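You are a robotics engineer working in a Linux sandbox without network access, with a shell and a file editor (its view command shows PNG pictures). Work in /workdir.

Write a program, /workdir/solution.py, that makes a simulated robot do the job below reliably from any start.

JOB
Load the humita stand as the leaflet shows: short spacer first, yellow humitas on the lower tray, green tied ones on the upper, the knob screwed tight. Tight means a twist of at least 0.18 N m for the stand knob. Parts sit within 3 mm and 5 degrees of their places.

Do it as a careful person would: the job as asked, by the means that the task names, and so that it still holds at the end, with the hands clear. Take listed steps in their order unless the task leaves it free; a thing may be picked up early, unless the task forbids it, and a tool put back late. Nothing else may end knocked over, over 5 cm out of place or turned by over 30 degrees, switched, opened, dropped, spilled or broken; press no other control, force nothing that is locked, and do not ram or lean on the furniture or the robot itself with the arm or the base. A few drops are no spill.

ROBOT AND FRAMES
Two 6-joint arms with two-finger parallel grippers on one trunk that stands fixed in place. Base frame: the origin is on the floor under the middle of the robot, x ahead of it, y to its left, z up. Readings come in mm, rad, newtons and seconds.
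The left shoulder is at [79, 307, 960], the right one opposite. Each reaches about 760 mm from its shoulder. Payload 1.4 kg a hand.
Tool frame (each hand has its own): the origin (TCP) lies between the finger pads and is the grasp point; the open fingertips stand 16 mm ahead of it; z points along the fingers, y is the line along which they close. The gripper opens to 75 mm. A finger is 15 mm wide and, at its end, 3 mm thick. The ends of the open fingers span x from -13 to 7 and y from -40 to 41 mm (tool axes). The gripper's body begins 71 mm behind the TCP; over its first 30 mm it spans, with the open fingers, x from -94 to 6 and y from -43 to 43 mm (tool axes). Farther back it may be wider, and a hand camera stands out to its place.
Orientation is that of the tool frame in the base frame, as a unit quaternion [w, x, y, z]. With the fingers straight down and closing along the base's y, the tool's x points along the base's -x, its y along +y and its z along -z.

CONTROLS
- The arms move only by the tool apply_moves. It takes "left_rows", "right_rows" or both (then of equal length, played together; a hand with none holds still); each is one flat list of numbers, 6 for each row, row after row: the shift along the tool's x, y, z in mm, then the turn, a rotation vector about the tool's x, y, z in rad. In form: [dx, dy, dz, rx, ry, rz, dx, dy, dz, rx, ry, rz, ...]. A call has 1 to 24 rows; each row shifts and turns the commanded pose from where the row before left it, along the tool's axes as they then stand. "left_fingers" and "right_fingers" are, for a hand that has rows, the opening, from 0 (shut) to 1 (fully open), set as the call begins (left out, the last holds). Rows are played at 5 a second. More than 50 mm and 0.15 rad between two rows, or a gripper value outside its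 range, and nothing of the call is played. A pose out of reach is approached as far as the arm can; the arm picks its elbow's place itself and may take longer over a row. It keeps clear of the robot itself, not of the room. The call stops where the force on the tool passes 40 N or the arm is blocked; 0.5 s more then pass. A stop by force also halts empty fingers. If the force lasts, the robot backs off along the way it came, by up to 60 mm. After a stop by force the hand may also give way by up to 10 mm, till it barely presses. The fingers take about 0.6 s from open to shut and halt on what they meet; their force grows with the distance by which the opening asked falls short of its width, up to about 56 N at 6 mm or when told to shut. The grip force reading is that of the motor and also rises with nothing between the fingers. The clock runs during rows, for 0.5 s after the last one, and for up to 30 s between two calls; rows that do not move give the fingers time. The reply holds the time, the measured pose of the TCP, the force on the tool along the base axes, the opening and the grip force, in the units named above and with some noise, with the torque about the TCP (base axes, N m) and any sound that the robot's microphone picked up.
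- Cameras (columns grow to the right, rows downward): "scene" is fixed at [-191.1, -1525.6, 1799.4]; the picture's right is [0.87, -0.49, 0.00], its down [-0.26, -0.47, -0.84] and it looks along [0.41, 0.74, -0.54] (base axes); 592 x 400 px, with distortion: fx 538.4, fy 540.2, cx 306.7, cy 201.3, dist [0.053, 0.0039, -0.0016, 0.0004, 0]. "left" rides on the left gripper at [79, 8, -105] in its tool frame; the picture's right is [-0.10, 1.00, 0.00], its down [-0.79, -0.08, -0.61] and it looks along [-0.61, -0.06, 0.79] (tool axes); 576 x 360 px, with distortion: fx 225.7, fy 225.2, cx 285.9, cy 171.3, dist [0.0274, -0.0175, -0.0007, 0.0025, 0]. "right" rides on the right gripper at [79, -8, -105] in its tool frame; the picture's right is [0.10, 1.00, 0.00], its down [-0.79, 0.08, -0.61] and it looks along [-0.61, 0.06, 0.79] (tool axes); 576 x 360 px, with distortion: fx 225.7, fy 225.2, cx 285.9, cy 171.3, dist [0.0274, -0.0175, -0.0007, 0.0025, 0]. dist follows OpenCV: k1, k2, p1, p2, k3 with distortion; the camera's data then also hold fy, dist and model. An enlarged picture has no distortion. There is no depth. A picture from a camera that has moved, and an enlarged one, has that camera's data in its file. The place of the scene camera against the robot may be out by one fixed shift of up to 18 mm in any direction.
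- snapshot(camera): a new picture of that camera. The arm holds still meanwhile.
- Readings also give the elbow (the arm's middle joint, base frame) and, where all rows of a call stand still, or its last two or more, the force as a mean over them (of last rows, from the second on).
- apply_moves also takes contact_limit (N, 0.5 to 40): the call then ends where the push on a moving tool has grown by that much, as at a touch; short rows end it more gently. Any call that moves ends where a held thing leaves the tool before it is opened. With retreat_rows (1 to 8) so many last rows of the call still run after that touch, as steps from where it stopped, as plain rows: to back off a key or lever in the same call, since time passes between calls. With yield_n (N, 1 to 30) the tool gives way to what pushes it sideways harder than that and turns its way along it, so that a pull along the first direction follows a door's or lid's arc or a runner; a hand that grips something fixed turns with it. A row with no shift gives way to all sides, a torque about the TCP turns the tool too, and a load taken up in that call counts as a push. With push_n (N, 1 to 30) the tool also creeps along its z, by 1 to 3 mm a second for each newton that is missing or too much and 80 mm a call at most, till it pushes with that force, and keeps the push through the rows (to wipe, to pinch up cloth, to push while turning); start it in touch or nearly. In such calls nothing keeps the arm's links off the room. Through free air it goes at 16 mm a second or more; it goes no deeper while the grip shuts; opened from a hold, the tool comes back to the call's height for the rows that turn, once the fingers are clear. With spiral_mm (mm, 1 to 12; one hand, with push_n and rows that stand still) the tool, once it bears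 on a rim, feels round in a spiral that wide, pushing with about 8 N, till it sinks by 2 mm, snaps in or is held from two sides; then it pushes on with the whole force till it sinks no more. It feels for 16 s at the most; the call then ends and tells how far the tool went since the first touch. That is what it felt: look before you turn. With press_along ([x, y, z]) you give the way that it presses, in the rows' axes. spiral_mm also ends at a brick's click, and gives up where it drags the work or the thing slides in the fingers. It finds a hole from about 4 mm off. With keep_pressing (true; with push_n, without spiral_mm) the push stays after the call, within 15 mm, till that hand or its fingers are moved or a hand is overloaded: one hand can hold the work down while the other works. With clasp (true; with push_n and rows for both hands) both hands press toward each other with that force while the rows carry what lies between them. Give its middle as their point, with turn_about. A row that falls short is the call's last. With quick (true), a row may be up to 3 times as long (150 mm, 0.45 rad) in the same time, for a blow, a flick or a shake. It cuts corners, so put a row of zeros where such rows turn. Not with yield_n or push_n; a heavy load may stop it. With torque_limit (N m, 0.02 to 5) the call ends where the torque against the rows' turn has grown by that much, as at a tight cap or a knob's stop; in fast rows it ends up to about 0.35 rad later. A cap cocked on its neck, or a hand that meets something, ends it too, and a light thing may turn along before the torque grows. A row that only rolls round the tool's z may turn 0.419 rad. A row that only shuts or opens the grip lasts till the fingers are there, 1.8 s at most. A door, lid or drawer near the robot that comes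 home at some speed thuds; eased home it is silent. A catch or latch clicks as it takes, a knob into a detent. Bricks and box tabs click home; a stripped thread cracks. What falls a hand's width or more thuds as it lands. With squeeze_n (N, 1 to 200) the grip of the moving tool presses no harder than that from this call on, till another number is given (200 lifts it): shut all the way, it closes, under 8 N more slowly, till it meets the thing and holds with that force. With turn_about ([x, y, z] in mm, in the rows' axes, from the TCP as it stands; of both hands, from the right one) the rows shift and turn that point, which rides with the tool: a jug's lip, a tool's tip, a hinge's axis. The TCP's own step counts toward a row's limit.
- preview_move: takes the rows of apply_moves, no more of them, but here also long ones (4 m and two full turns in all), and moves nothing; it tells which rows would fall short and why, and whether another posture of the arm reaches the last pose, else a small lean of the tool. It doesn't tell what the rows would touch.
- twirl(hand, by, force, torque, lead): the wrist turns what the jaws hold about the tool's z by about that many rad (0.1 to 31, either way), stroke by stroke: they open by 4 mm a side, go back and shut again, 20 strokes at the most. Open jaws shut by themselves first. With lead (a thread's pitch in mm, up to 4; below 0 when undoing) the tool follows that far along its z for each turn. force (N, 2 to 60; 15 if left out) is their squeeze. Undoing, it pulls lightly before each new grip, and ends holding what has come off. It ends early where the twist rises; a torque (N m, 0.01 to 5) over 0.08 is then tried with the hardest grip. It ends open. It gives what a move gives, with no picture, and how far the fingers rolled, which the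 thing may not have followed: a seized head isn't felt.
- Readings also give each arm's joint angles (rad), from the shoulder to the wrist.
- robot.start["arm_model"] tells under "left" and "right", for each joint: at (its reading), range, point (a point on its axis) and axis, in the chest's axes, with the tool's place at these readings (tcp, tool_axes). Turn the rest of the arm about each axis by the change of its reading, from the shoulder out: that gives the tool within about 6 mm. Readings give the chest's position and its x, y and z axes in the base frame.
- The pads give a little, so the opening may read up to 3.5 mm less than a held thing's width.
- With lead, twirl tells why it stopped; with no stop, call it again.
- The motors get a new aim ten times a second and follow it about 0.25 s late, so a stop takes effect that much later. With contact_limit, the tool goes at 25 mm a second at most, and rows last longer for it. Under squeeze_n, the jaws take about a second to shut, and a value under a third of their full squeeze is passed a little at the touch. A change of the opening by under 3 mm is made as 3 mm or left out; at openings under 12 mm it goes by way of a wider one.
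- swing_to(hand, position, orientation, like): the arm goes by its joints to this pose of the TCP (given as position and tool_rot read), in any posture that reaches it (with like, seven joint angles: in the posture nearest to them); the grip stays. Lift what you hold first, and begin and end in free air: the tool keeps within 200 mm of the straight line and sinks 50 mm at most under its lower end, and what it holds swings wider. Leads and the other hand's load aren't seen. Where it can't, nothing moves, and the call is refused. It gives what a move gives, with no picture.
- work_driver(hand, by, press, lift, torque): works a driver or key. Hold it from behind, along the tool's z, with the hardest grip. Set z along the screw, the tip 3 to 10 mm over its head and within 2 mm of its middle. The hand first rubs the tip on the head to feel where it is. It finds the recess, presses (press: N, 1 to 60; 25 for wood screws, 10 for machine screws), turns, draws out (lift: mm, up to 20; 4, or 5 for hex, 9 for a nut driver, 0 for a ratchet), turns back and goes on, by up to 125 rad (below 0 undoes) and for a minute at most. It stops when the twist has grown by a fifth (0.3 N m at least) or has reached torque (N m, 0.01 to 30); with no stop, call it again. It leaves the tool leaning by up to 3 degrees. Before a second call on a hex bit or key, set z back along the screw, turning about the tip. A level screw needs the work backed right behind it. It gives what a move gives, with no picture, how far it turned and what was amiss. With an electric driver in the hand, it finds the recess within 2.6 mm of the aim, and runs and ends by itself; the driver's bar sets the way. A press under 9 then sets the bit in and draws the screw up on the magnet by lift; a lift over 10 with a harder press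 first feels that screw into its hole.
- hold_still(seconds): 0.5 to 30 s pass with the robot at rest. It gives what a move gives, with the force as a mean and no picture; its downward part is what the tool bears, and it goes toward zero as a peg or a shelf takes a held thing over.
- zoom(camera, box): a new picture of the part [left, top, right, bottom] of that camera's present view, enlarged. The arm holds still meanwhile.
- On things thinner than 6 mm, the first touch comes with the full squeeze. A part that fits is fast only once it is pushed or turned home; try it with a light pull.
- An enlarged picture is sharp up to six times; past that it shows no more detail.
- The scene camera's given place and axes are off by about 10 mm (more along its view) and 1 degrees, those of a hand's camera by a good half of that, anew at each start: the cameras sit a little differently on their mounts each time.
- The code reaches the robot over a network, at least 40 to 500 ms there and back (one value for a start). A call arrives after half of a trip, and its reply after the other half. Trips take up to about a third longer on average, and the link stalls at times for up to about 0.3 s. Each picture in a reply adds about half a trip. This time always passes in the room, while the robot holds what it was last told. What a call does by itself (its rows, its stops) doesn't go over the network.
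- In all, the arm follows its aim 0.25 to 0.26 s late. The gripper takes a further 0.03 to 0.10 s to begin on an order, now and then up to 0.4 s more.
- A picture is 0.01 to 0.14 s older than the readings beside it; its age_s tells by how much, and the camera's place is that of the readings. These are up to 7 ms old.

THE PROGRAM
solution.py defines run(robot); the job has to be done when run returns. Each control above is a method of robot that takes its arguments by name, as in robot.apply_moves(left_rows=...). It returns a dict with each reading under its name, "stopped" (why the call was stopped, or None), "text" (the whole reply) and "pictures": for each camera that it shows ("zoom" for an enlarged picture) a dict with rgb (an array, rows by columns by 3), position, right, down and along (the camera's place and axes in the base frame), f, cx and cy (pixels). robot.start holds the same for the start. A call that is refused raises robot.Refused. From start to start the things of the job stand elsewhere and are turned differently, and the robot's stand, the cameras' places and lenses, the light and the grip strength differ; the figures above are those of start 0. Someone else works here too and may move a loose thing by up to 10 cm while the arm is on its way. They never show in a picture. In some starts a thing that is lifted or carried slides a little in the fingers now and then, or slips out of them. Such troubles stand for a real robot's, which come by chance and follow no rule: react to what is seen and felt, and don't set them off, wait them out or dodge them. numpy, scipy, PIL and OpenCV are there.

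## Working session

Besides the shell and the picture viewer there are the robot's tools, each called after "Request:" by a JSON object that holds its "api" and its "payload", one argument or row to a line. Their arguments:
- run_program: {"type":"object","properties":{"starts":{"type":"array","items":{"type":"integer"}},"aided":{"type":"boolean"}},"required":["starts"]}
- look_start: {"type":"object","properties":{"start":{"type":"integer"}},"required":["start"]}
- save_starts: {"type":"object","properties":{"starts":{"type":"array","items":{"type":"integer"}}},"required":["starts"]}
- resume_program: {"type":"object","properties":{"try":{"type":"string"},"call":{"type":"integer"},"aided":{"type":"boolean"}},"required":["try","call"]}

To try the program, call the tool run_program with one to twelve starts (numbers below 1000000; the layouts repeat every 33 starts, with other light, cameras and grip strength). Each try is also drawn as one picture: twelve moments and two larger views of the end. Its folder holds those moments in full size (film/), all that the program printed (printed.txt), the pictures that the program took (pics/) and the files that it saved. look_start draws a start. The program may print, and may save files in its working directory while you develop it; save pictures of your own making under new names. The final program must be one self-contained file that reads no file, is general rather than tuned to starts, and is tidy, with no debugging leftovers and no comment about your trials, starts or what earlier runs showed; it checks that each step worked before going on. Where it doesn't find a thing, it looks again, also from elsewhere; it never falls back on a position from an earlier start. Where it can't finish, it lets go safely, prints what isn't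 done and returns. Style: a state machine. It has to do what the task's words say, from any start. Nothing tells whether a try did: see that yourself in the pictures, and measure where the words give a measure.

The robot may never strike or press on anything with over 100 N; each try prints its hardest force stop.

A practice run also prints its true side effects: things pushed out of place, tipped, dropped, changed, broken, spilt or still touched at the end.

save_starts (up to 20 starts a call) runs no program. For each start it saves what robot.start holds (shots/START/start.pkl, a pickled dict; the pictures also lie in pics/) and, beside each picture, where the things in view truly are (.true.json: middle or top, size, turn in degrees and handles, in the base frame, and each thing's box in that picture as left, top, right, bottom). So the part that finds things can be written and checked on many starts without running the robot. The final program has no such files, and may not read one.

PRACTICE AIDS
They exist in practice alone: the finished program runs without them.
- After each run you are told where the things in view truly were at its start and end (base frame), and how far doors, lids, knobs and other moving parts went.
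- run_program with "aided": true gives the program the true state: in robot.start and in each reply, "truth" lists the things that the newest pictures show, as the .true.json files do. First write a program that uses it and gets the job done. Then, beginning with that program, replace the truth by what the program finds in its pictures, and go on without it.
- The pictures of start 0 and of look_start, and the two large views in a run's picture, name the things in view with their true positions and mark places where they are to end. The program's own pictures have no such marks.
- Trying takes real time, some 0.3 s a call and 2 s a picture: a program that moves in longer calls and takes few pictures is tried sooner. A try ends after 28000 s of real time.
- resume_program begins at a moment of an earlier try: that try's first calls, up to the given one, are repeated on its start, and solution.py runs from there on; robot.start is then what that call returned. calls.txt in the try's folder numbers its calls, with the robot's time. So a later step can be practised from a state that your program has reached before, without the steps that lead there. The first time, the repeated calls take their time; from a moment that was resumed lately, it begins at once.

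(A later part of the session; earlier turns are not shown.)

Request:
{"api": "run_program", "payload": {
  "starts": [0,2,5,6,8,9,11,14,15,16,17,18],
  "aided": true
}}

```text
start 0: the program ran to its end; ended at 1887 s after 1348 calls; force stops 0; side effects: none; picture: runs/028_start0/film.png
truly, at the start (base frame, mm): steamer stand foot middle [722.0, -109.0, 813.0], turned 55.0 degrees; short spacer middle [568.0, -55.0, 751.0], turned 159.0 degrees; steamer tray middle [693.0, 148.0, 755.0], turned -177.0 degrees; cheese humita middle [470.0, -10.0, 758.0], turned 1.0 degrees; cheese humita middle [473.0, 68.0, 758.0], turned -6.0 degrees; cheese humita middle [476.0, 146.0, 758.0], turned 0.0 degrees; cheese humita middle [432.0, 259.0, 758.0], turned -63.0 degrees; long spacer middle [562.0, -199.0, 758.0], turned -172.0 degrees; steamer tray middle [697.0, -520.0, 755.0], turned 5.0 degrees; sweet humita middle [561.0, -280.0, 756.0], turned 4.0 degrees; sweet humita middle [427.0, -145.0, 752.0], turned -138.0 degrees; sweet humita middle [485.0, -436.0, 758.0], turned 10.0 degrees; sweet humita middle [468.0, -582.0, 757.0], turned -85.0 degrees; stand knob middle [577.0, -127.0, 756.0], turned -70.0 degrees; sweet humita board middle [480.0, -398.0, 743.0], turned -82.0 degrees; cheese humita board middle [474.0, 107.0, 743.0], turned -92.0 degrees
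truly, at the end (base frame, mm): steamer stand foot middle [448.0, -156.0, 813.0], turned 67.0 degrees; short spacer middle [448.0, -156.0, 765.0], turned 152.0 degrees; steamer tray middle [447.0, -157.0, 791.0], turned 157.0 degrees; cheese humita middle [475.0, -87.0, 791.0], turned -23.0 degrees; cheese humita middle [516.0, -186.0, 791.0], turned 68.0 degrees; cheese humita middle [419.0, -226.0, 792.0], turned -23.0 degrees; cheese humita middle [379.0, -128.0, 792.0], turned -113.0 degrees; long spacer middle [447.0, -156.0, 824.0], turned -164.0 degrees; steamer tray middle [447.0, -157.0, 857.0], turned 67.0 degrees; sweet humita middle [419.0, -226.0, 859.0], turned -23.0 degrees; sweet humita middle [516.0, -183.0, 857.0], turned -113.0 degrees; sweet humita middle [478.0, -89.0, 856.0], turned -23.0 degrees; sweet humita middle [472.0, -89.0, 881.0], turned -23.0 degrees; stand knob middle [561.0, 14.0, 756.0], turned -55.0 degrees; sweet humita board middle [480.0, -398.0, 743.0], turned -82.0 degrees

start 2: the program ran to its end; ended at 1587 s after 859 calls; force stops 0; side effects: none; picture: runs/028_start2/film.png
truly, at the start (base frame, mm): steamer stand foot middle [565.0, 66.0, 813.0], turned 171.0 degrees; short spacer middle [447.0, 116.0, 751.0], turned -148.0 degrees; steamer tray middle [568.0, 306.0, 755.0], turned -80.0 degrees; cheese humita middle [331.0, -140.0, 758.0], turned -56.0 degrees; cheese humita middle [340.0, 236.0, 758.0], turned 28.0 degrees; cheese humita middle [344.0, 341.0, 758.0], turned -24.0 degrees; cheese humita middle [370.0, 473.0, 752.0], turned -64.0 degrees; long spacer middle [621.0, -90.0, 758.0], turned -65.0 degrees; steamer tray middle [591.0, -331.0, 755.0], turned -87.0 degrees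; sweet humita middle [500.0, -115.0, 752.0], turned -96.0 degrees; sweet humita middle [323.0, 3.0, 752.0], turned 107.0 degrees; sweet humita middle [365.0, -265.0, 758.0], turned 4.0 degrees; sweet humita middle [338.0, -385.0, 758.0], turned -47.0 degrees; stand knob middle [398.0, 3.0, 756.0], turned 147.0 degrees; sweet humita board middle [363.0, -226.0, 743.0], turned -88.0 degrees; cheese humita board middle [362.0, 245.0, 743.0], turned -90.0 degrees
truly, at the end (base frame, mm): steamer stand foot middle [506.0, 106.0, 813.0], turned -162.0 degrees; short spacer middle [506.0, 107.0, 765.0], turned -159.0 degrees; steamer tray middle [506.0, 106.0, 791.0], turned -72.0 degrees; cheese humita middle [576.0, 130.0, 791.0], turned -69.0 degrees; cheese humita middle [483.0, 177.0, 791.0], turned 18.0 degrees; cheese humita middle [527.0, 35.0, 791.0], turned 19.0 degrees; cheese humita middle [436.0, 82.0, 791.0], turned 108.0 degrees; steamer tray middle [506.0, 106.0, 857.0], turned -72.0 degrees; sweet humita middle [483.0, 179.0, 857.0], turned -161.0 degrees; sweet humita middle [578.0, 128.0, 857.0], turned 108.0 degrees; sweet humita middle [530.0, 34.0, 857.0], turned 18.0 degrees; sweet humita middle [435.0, 84.0, 857.0], turned 108.0 degrees; stand knob middle [506.0, 106.0, 888.0], turned 161.0 degrees; cheese humita board middle [362.0, 245.0, 743.0], turned -90.0 degrees; sweet humita board middle [363.0, -226.0, 743.0], turned -88.0 degrees

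start 5: the program ran to its end; ended at 2242 s after 1147 calls; force stops 0; side effects: none; picture: runs/028_start5/film.png
truly, at the start (base frame, mm): steamer stand foot middle [718.0, -111.0, 813.0], turned 50.0 degrees; short spacer middle [586.0, -113.0, 751.0], turned -147.0 degrees; steamer tray middle [669.0, 163.0, 755.0], turned -89.0 degrees; cheese humita middle [466.0, 223.0, 758.0], turned -2.0 degrees; cheese humita middle [460.0, 144.0, 758.0], turned -6.0 degrees; cheese humita middle [490.0, 315.0, 758.0], turned -104.0 degrees; cheese humita middle [403.0, 304.0, 757.0], turned 76.0 degrees; long spacer middle [464.0, -39.0, 758.0], turned 58.0 degrees; steamer tray middle [686.0, -428.0, 755.0], turned -95.0 degrees; sweet humita middle [396.0, -105.0, 752.0], turned -87.0 degrees; sweet humita middle [478.0, -299.0, 758.0], turned -8.0 degrees; sweet humita middle [473.0, -377.0, 758.0], turned -2.0 degrees; sweet humita middle [488.0, -472.0, 758.0], turned -118.0 degrees; stand knob middle [538.0, -59.0, 756.0], turned 9.0 degrees; cheese humita board middle [461.0, 182.0, 743.0], turned -92.0 degrees; sweet humita board middle [475.0, -338.0, 743.0], turned -94.0 degrees
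truly, at the end (base frame, mm): steamer stand foot middle [453.0, -85.0, 813.0], turned 41.0 degrees; steamer tray middle [453.0, -85.0, 791.0], turned -140.0 degrees; cheese humita middle [397.0, -132.0, 792.0], turned -49.0 degrees; cheese humita middle [508.0, -36.0, 791.0], turned -50.0 degrees; cheese humita middle [404.0, -26.0, 791.0], turned -140.0 degrees; cheese humita middle [500.0, -144.0, 791.0], turned 40.0 degrees; long spacer middle [452.0, -85.0, 824.0], turned 59.0 degrees; steamer tray middle [453.0, -85.0, 857.0], turned -49.0 degrees; sweet humita middle [516.0, -38.0, 879.0], turned 140.0 degrees; sweet humita middle [498.0, -77.0, 868.0], turned -40.0 degrees; sweet humita middle [510.0, -33.0, 855.0], turned -48.0 degrees; sweet humita middle [488.0, -472.0, 758.0], turned -118.0 degrees; stand knob middle [574.0, 311.0, 756.0], turned 39.0 degrees; sweet humita board middle [476.0, -338.0, 743.0], turned -94.0 degrees; cheese humita board middle [461.0, 182.0, 743.0], turned -92.0 degrees

start 6: the program ran to its end; ended at 1899 s after 931 calls; force stops 0; side effects: none; picture: runs/028_start6/film.png
truly, at the start (base frame, mm): steamer stand foot middle [623.0, 19.0, 813.0], turned 115.0 degrees; short spacer middle [695.0, -117.0, 751.0], turned -55.0 degrees; steamer tray middle [626.0, 290.0, 755.0], turned -92.0 degrees; cheese humita middle [357.0, 59.0, 756.0], turned 97.0 degrees; cheese humita middle [417.0, 175.0, 758.0], turned -30.0 degrees; cheese humita middle [419.0, 284.0, 758.0], turned 2.0 degrees; cheese humita middle [427.0, 455.0, 752.0], turned -176.0 degrees; long spacer middle [592.0, -108.0, 758.0], turned -16.0 degrees; steamer tray middle [617.0, -321.0, 755.0], turned -97.0 degrees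; sweet humita middle [426.0, -129.0, 758.0], turned 177.0 degrees; sweet humita middle [405.0, -211.0, 758.0], turned -4.0 degrees; sweet humita middle [405.0, -289.0, 758.0], turned 2.0 degrees; sweet humita middle [376.0, -417.0, 758.0], turned -110.0 degrees; stand knob middle [437.0, 40.0, 756.0], turned -29.0 degrees; sweet humita board middle [405.0, -250.0, 743.0], turned -90.0 degrees; cheese humita board middle [419.0, 245.0, 743.0], turned -90.0 degrees
truly, at the end (base frame, mm): steamer stand foot middle [545.0, -88.0, 813.0], turned 71.0 degrees; steamer tray middle [626.0, 290.0, 755.0], turned -92.0 degrees; cheese humita middle [613.0, -113.0, 789.0], turned 72.0 degrees; cheese humita middle [736.0, -87.0, 752.0], turned 116.0 degrees; cheese humita middle [687.0, -138.0, 752.0], turned 96.0 degrees; cheese humita middle [619.0, -107.0, 814.0], turned -109.0 degrees; long spacer middle [495.0, 77.0, 758.0], turned 12.0 degrees; steamer tray middle [545.0, -89.0, 791.0], turned -109.0 degrees; sweet humita middle [480.0, -462.0, 752.0], turned 166.0 degrees; sweet humita middle [405.0, -211.0, 758.0], turned -4.0 degrees; sweet humita middle [405.0, -289.0, 758.0], turned 2.0 degrees; sweet humita middle [376.0, -417.0, 758.0], turned -110.0 degrees; stand knob middle [437.0, 40.0, 756.0], turned -29.0 degrees; sweet humita board middle [405.0, -250.0, 743.0], turned -90.0 degrees; cheese humita board middle [419.0, 245.0, 743.0], turned -90.0 degrees

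start 8: the program ran to its end; ended at 1748 s after 1049 calls; force stops 0; side effects: none; picture: runs/028_start8/film.png
truly, at the start (base frame, mm): steamer stand foot middle [714.0, -121.0, 813.0], turned -136.0 degrees; short spacer middle [548.0, -201.0, 751.0], turned 100.0 degrees; steamer tray middle [674.0, 139.0, 755.0], turned -2.0 degrees; cheese humita middle [465.0, -60.0, 758.0], turned 4.0 degrees; cheese humita middle [464.0, 18.0, 758.0], turned -3.0 degrees; cheese humita middle [462.0, 96.0, 758.0], turned 3.0 degrees; cheese humita middle [457.0, 228.0, 756.0], turned -178.0 degrees; long spacer middle [578.0, -104.0, 758.0], turned 21.0 degrees; steamer tray middle [687.0, -455.0, 755.0], turned -101.0 degrees; sweet humita middle [469.0, -382.0, 758.0], turned -128.0 degrees; sweet humita middle [721.0, -269.0, 752.0], turned 4.0 degrees; sweet humita middle [555.0, -686.0, 752.0], turned -22.0 degrees; sweet humita middle [457.0, -505.0, 758.0], turned -3.0 degrees; stand knob middle [520.0, -143.0, 756.0], turned -69.0 degrees; sweet humita board middle [459.0, -388.0, 743.0], turned -91.0 degrees; cheese humita board middle [463.0, 57.0, 743.0], turned -89.0 degrees
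truly, at the end (base frame, mm): steamer stand foot middle [599.0, -264.0, 813.0], turned -41.0 degrees; short spacer middle [599.0, -264.0, 765.0], turned 93.0 degrees; steamer tray middle [599.0, -264.0, 857.0], turned -44.0 degrees; cheese humita middle [651.0, -208.0, 791.0], turned -43.0 degrees; cheese humita middle [653.0, -314.0, 791.0], turned 46.0 degrees; cheese humita middle [544.0, -215.0, 791.0], turned 48.0 degrees; cheese humita middle [551.0, -319.0, 791.0], turned 139.0 degrees; long spacer middle [599.0, -264.0, 824.0], turned 8.0 degrees; steamer tray middle [599.0, -264.0, 791.0], turned -41.0 degrees; sweet humita middle [547.0, -319.0, 857.0], turned 136.0 degrees; sweet humita middle [650.0, -210.0, 857.0], turned -44.0 degrees; sweet humita middle [652.0, -314.0, 857.0], turned 46.0 degrees; sweet humita middle [545.0, -212.0, 857.0], turned 46.0 degrees; stand knob middle [599.0, -264.0, 888.0], turned -51.0 degrees; sweet humita board middle [459.0, -388.0, 743.0], turned -91.0 degrees

start 9: the program ran to its end; ended at 2101 s after 1305 calls; force stops 0; side effects: none; picture: runs/028_start9/film.png
truly, at the start (base frame, mm): steamer stand foot middle [603.0, -173.0, 813.0], turned -80.0 degrees; short spacer middle [548.0, -35.0, 751.0], turned -87.0 degrees; steamer tray middle [587.0, 165.0, 755.0], turned -100.0 degrees; cheese humita middle [364.0, -14.0, 758.0], turned 3.0 degrees; cheese humita middle [363.0, 64.0, 758.0], turned -4.0 degrees; cheese humita middle [363.0, 142.0, 758.0], turned 2.0 degrees; cheese humita middle [355.0, 331.0, 752.0], turned 93.0 degrees; long spacer middle [491.0, -141.0, 758.0], turned -12.0 degrees; steamer tray middle [598.0, -402.0, 755.0], turned -176.0 degrees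; sweet humita middle [406.0, -207.0, 758.0], turned -74.0 degrees; sweet humita middle [366.0, -334.0, 758.0], turned 0.0 degrees; sweet humita middle [328.0, -458.0, 758.0], turned -56.0 degrees; sweet humita middle [401.0, -575.0, 752.0], turned 41.0 degrees; stand knob middle [462.0, -67.0, 756.0], turned 47.0 degrees; sweet humita board middle [369.0, -373.0, 743.0], turned -86.0 degrees; cheese humita board middle [363.0, 103.0, 743.0], turned -90.0 degrees
truly, at the end (base frame, mm): steamer stand foot middle [479.0, -168.0, 813.0], turned -116.0 degrees; short spacer middle [479.0, -167.0, 765.0], turned -85.0 degrees; steamer tray middle [479.0, -168.0, 857.0], turned -116.0 degrees; cheese humita middle [545.0, -199.0, 791.0], turned 65.0 degrees; cheese humita middle [512.0, -101.0, 791.0], turned -27.0 degrees; cheese humita middle [448.0, -235.0, 792.0], turned -25.0 degrees; cheese humita middle [412.0, -138.0, 792.0], turned -115.0 degrees; steamer tray middle [479.0, -168.0, 791.0], turned -115.0 degrees; sweet humita middle [549.0, -203.0, 882.0], turned 63.0 degrees; sweet humita middle [556.0, -191.0, 859.0], turned 61.0 degrees; sweet humita middle [620.0, -100.0, 775.0], turned 21.0 degrees; sweet humita middle [511.0, -169.0, 866.0], turned 48.0 degrees; stand knob middle [463.0, 23.0, 756.0], turned 63.0 degrees; sweet humita board middle [369.0, -373.0, 743.0], turned -86.0 degrees

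start 11: the program ran to its end; ended at 1699 s after 1144 calls; force stops 0; side effects: none; picture: runs/028_start11/film.png
truly, at the start (base frame, mm): steamer stand foot middle [571.0, 50.0, 813.0], turned -84.0 degrees; short spacer middle [349.0, 88.0, 751.0], turned 168.0 degrees; steamer tray middle [528.0, 442.0, 755.0], turned 2.0 degrees; cheese humita middle [277.0, 106.0, 756.0], turned -119.0 degrees; cheese humita middle [327.0, 260.0, 758.0], turned -4.0 degrees; cheese humita middle [507.0, 233.0, 752.0], turned -141.0 degrees; cheese humita middle [331.0, 445.0, 758.0], turned 77.0 degrees; long spacer middle [267.0, 21.0, 758.0], turned 121.0 degrees; steamer tray middle [543.0, -346.0, 755.0], turned -92.0 degrees; sweet humita middle [413.0, -81.0, 752.0], turned -89.0 degrees; sweet humita middle [305.0, -162.0, 758.0], turned 65.0 degrees; sweet humita middle [529.0, -94.0, 752.0], turned 176.0 degrees; sweet humita middle [322.0, -420.0, 752.0], turned 19.0 degrees; stand knob middle [416.0, 113.0, 756.0], turned -97.0 degrees; cheese humita board middle [327.0, 299.0, 743.0], turned -90.0 degrees; sweet humita board middle [305.0, -177.0, 743.0], turned -88.0 degrees
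truly, at the end (base frame, mm): steamer stand foot middle [448.0, -52.0, 813.0], turned -98.0 degrees; short spacer middle [448.0, -52.0, 765.0], turned 161.0 degrees; steamer tray middle [448.0, -52.0, 792.0], turned -98.0 degrees; cheese humita middle [520.0, -62.0, 790.0], turned -99.0 degrees; cheese humita middle [456.0, 22.0, 790.0], turned -8.0 degrees; cheese humita middle [526.0, -55.0, 814.0], turned -99.0 degrees; cheese humita middle [464.0, 22.0, 814.0], turned -9.0 degrees; long spacer middle [267.0, 21.0, 758.0], turned 121.0 degrees; steamer tray middle [543.0, -346.0, 755.0], turned -92.0 degrees; sweet humita middle [308.0, -274.0, 758.0], turned 180.0 degrees; sweet humita middle [305.0, -162.0, 758.0], turned 65.0 degrees; sweet humita middle [425.0, -486.0, 752.0], turned 150.0 degrees; sweet humita middle [322.0, -420.0, 752.0], turned 19.0 degrees; stand knob middle [416.0, 113.0, 756.0], turned -97.0 degrees; cheese humita board middle [327.0, 299.0, 743.0], turned -90.0 degrees; sweet humita board middle [305.0, -177.0, 743.0], turned -88.0 degrees

start 14: the program ran to its end; ended at 2322 s after 1379 calls; force stops 0; side effects: steam knob is still touched; picture: runs/028_start14/film.png
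truly, at the start (base frame, mm): steamer stand foot middle [544.0, -39.0, 813.0], turned 44.0 degrees; short spacer middle [577.0, 118.0, 751.0], turned -109.0 degrees; steamer tray middle [579.0, 373.0, 755.0], turned 0.0 degrees; cheese humita middle [401.0, 115.0, 758.0], turned -93.0 degrees; cheese humita middle [359.0, 231.0, 758.0], turned 0.0 degrees; cheese humita middle [487.0, 147.0, 752.0], turned -86.0 degrees; cheese humita middle [329.0, 401.0, 758.0], turned 85.0 degrees; long spacer middle [325.0, 62.0, 758.0], turned 134.0 degrees; steamer tray middle [577.0, -328.0, 755.0], turned -78.0 degrees; sweet humita middle [349.0, -106.0, 758.0], turned -130.0 degrees; sweet humita middle [361.0, -195.0, 758.0], turned -5.0 degrees; sweet humita middle [339.0, -284.0, 758.0], turned -158.0 degrees; sweet humita middle [304.0, -411.0, 757.0], turned 80.0 degrees; stand knob middle [381.0, -14.0, 756.0], turned -86.0 degrees; sweet humita board middle [361.0, -234.0, 743.0], turned -91.0 degrees; cheese humita board middle [356.0, 270.0, 743.0], turned -86.0 degrees
truly, at the end (base frame, mm): steamer stand foot middle [522.0, -70.0, 813.0], turned -14.0 degrees; steamer tray middle [522.0, -70.0, 791.0], turned -14.0 degrees; cheese humita middle [597.0, -91.0, 790.0], turned -104.0 degrees; cheese humita middle [539.0, 3.0, 789.0], turned -13.0 degrees; cheese humita middle [517.0, 84.0, 752.0], turned -22.0 degrees; cheese humita middle [573.0, -45.0, 804.0], turned 22.0 degrees; long spacer middle [325.0, 62.0, 758.0], turned 134.0 degrees; steamer tray middle [577.0, -328.0, 755.0], turned -78.0 degrees; sweet humita middle [403.0, -431.0, 752.0], turned 166.0 degrees; sweet humita middle [361.0, -195.0, 758.0], turned -5.0 degrees; sweet humita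 middle [339.0, -284.0, 758.0], turned -158.0 degrees; sweet humita middle [304.0, -411.0, 757.0], turned 79.0 degrees; stand knob middle [341.0, -105.0, 792.0], turned -94.0 degrees; sweet humita board middle [361.0, -234.0, 743.0], turned -91.0 degrees; cheese humita board middle [356.0, 270.0, 743.0], turned -86.0 degrees

start 15: the program ran to its end; ended at 1079 s after 633 calls; force stops 0; side effects: steam tray is still touched; steam tray does not stay where it was left; picture: runs/028_start15/film.png
truly, at the start (base frame, mm): steamer stand foot middle [720.0, -47.0, 813.0], turned 162.0 degrees; short spacer middle [595.0, -62.0, 751.0], turned -130.0 degrees; steamer tray middle [716.0, 381.0, 755.0], turned -176.0 degrees; cheese humita middle [649.0, 131.0, 752.0], turned 120.0 degrees; cheese humita middle [451.0, 227.0, 758.0], turned -5.0 degrees; cheese humita middle [498.0, 336.0, 758.0], turned 151.0 degrees; cheese humita middle [437.0, 445.0, 756.0], turned -157.0 degrees; long spacer middle [473.0, -50.0, 758.0], turned -119.0 degrees; steamer tray middle [698.0, -315.0, 755.0], turned -93.0 degrees; sweet humita middle [485.0, 114.0, 758.0], turned -15.0 degrees; sweet humita middle [439.0, -139.0, 758.0], turned 87.0 degrees; sweet humita middle [534.0, -502.0, 752.0], turned -168.0 degrees; sweet humita middle [488.0, -327.0, 758.0], turned -97.0 degrees; stand knob middle [514.0, 23.0, 756.0], turned -137.0 degrees; sweet humita board middle [462.0, -245.0, 743.0], turned -90.0 degrees; cheese humita board middle [452.0, 266.0, 743.0], turned -91.0 degrees
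truly, at the end (base frame, mm): steamer stand foot middle [451.0, 23.0, 813.0], turned -177.0 degrees; steamer tray middle [708.0, 379.0, 770.0], turned -175.0 degrees; cheese humita middle [377.0, 19.0, 791.0], turned 92.0 degrees; cheese humita middle [453.0, -53.0, 791.0], turned 3.0 degrees; cheese humita middle [447.0, 96.0, 791.0], turned -177.0 degrees; cheese humita middle [526.0, 26.0, 791.0], turned 92.0 degrees; long spacer middle [450.0, 23.0, 824.0], turned -115.0 degrees; steamer tray middle [451.0, 23.0, 791.0], turned -87.0 degrees; sweet humita middle [576.0, 243.0, 752.0], turned 0.0 degrees; sweet humita middle [469.0, -166.0, 758.0], turned 15.0 degrees; sweet humita middle [534.0, -502.0, 752.0], turned -168.0 degrees; sweet humita middle [488.0, -327.0, 758.0], turned -97.0 degrees; stand knob middle [568.0, 164.0, 756.0], turned -117.0 degrees; cheese humita board middle [452.0, 266.0, 743.0], turned -91.0 degrees; sweet humita board middle [462.0, -245.0, 743.0], turned -90.0 degrees

start 16: the program ran to its end; ended at 1747 s after 1108 calls; force stops 0; side effects: none; picture: runs/028_start16/film.png
truly, at the start (base frame, mm): steamer stand foot middle [559.0, -135.0, 813.0], turned -87.0 degrees; short spacer middle [475.0, 13.0, 751.0], turned 101.0 degrees; steamer tray middle [600.0, 288.0, 755.0], turned -82.0 degrees; cheese humita middle [638.0, -6.0, 752.0], turned 176.0 degrees; cheese humita middle [379.0, 132.0, 758.0], turned -1.0 degrees; cheese humita middle [375.0, 210.0, 758.0], turned 5.0 degrees; cheese humita middle [340.0, 340.0, 757.0], turned 172.0 degrees; long spacer middle [573.0, 62.0, 758.0], turned -48.0 degrees; steamer tray middle [601.0, -349.0, 755.0], turned -90.0 degrees; sweet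 humita middle [327.0, -56.0, 752.0], turned 4.0 degrees; sweet humita middle [367.0, -329.0, 758.0], turned -1.0 degrees; sweet humita middle [369.0, -544.0, 756.0], turned -155.0 degrees; sweet humita middle [411.0, -196.0, 757.0], turned 14.0 degrees; stand knob middle [410.0, -121.0, 756.0], turned -11.0 degrees; cheese humita board middle [377.0, 171.0, 743.0], turned -87.0 degrees; sweet humita board middle [369.0, -368.0, 743.0], turned -87.0 degrees
truly, at the end (base frame, mm): steamer stand foot middle [367.0, -81.0, 813.0], turned -99.0 degrees; short spacer middle [366.0, -81.0, 765.0], turned 62.0 degrees; steamer tray middle [367.0, -81.0, 791.0], turned -99.0 degrees; cheese humita middle [293.0, -68.0, 792.0], turned 82.0 degrees; cheese humita middle [440.0, -93.0, 791.0], turned 81.0 degrees; cheese humita middle [356.0, -154.0, 792.0], turned -9.0 degrees; cheese humita middle [378.0, -9.0, 791.0], turned 173.0 degrees; long spacer middle [366.0, -81.0, 824.0], turned -72.0 degrees; steamer tray middle [367.0, -81.0, 857.0], turned -9.0 degrees; sweet humita middle [381.0, -8.0, 855.0], turned -8.0 degrees; sweet humita middle [441.0, -91.0, 856.0], turned 81.0 degrees; sweet humita middle [377.0, -6.0, 880.0], turned 171.0 degrees; sweet humita middle [358.0, -154.0, 861.0], turned -8.0 degrees; stand knob middle [441.0, -271.0, 756.0], turned -40.0 degrees; sweet humita board middle [369.0, -368.0, 743.0], turned -87.0 degrees; cheese humita board middle [377.0, 171.0, 743.0], turned -87.0 degrees

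start 17: the program ran to its end; ended at 1203 s after 661 calls; force stops 0; side effects: none; picture: runs/028_start17/film.png
truly, at the start (base frame, mm): steamer stand foot middle [614.0, -135.0, 813.0], turned -95.0 degrees; short spacer middle [496.0, -194.0, 751.0], turned 35.0 degrees; steamer tray middle [627.0, 156.0, 755.0], turned -89.0 degrees; cheese humita middle [480.0, -56.0, 757.0], turned 95.0 degrees; cheese humita middle [380.0, 6.0, 758.0], turned 110.0 degrees; cheese humita middle [416.0, 119.0, 758.0], turned 3.0 degrees; cheese humita middle [431.0, 232.0, 758.0], turned -84.0 degrees; long spacer middle [437.0, -200.0, 758.0], turned 119.0 degrees; steamer tray middle [633.0, -463.0, 755.0], turned -100.0 degrees; sweet humita middle [401.0, -295.0, 758.0], turned 175.0 degrees; sweet humita middle [414.0, -360.0, 758.0], turned -6.0 degrees; sweet humita middle [379.0, -494.0, 758.0], turned -105.0 degrees; sweet humita middle [446.0, -538.0, 758.0], turned 93.0 degrees; stand knob middle [533.0, -256.0, 756.0], turned 165.0 degrees; sweet humita board middle [412.0, -399.0, 743.0], turned -92.0 degrees; cheese humita board middle [416.0, 80.0, 743.0], turned -89.0 degrees
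truly, at the end (base frame, mm): steamer stand foot middle [556.0, -86.0, 813.0], turned -108.0 degrees; short spacer middle [556.0, -85.0, 765.0], turned 40.0 degrees; steamer tray middle [557.0, -86.0, 857.0], turned -108.0 degrees; cheese humita middle [532.0, -156.0, 791.0], turned -18.0 degrees; cheese humita middle [578.0, -16.0, 791.0], turned 161.0 degrees; cheese humita middle [626.0, -111.0, 791.0], turned 72.0 degrees; cheese humita middle [487.0, -62.0, 791.0], turned -108.0 degrees; long spacer middle [557.0, -86.0, 824.0], turned 130.0 degrees; steamer tray middle [556.0, -87.0, 791.0], turned -19.0 degrees; sweet humita middle [579.0, -15.0, 857.0], turned 162.0 degrees; sweet humita middle [629.0, -109.0, 857.0], turned 71.0 degrees; sweet humita middle [486.0, -63.0, 857.0], turned 71.0 degrees; sweet humita middle [534.0, -157.0, 857.0], turned 162.0 degrees; stand knob middle [556.0, -86.0, 888.0], turned -177.0 degrees; sweet humita board middle [412.0, -399.0, 743.0], turned -92.0 degrees

start 18: the program ran to its end; ended at 2280 s after 1507 calls; force stops 0; side effects: none; picture: runs/028_start18/film.png
truly, at the start (base frame, mm): steamer stand foot middle [661.0, 26.0, 813.0], turned -105.0 degrees; short spacer middle [545.0, 79.0, 751.0], turned 163.0 degrees; steamer tray middle [657.0, 300.0, 755.0], turned -88.0 degrees; cheese humita middle [405.0, 48.0, 758.0], turned -114.0 degrees; cheese humita middle [412.0, 156.0, 758.0], turned -4.0 degrees; cheese humita middle [369.0, 221.0, 758.0], turned 174.0 degrees; cheese humita middle [356.0, 342.0, 758.0], turned 116.0 degrees; long spacer middle [490.0, -46.0, 758.0], turned 39.0 degrees; steamer tray middle [633.0, -403.0, 755.0], turned 0.0 degrees; sweet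 humita middle [369.0, -155.0, 758.0], turned -170.0 degrees; sweet humita middle [413.0, -271.0, 758.0], turned -4.0 degrees; sweet humita middle [418.0, -357.0, 758.0], turned -162.0 degrees; sweet humita middle [404.0, -460.0, 758.0], turned 178.0 degrees; stand knob middle [660.0, -145.0, 756.0], turned -169.0 degrees; sweet humita board middle [413.0, -310.0, 743.0], turned -90.0 degrees; cheese humita board middle [412.0, 195.0, 743.0], turned -90.0 degrees
truly, at the end (base frame, mm): steamer stand foot middle [526.0, -64.0, 813.0], turned -103.0 degrees; short spacer middle [526.0, -64.0, 765.0], turned 118.0 degrees; steamer tray middle [526.0, -64.0, 791.0], turned -102.0 degrees; cheese humita middle [510.0, -137.0, 791.0], turned 168.0 degrees; cheese humita middle [598.0, -80.0, 791.0], turned 79.0 degrees; cheese humita middle [542.0, 9.0, 791.0], turned 167.0 degrees; cheese humita middle [454.0, -48.0, 792.0], turned 77.0 degrees; long spacer middle [526.0, -64.0, 824.0], turned 41.0 degrees; steamer tray middle [526.0, -64.0, 857.0], turned 77.0 degrees; sweet humita middle [543.0, 7.0, 858.0], turned 167.0 degrees; sweet humita middle [599.0, -81.0, 855.0], turned 78.0 degrees; sweet humita middle [510.0, -137.0, 858.0], turned 168.0 degrees; sweet humita middle [601.0, -72.0, 879.0], turned -102.0 degrees; stand knob middle [574.0, -241.0, 756.0], turned -169.0 degrees; sweet humita board middle [413.0, -310.0, 743.0], turned -90.0 degrees; cheese humita board middle [412.0, 195.0, 743.0], turned -90.0 degrees
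```

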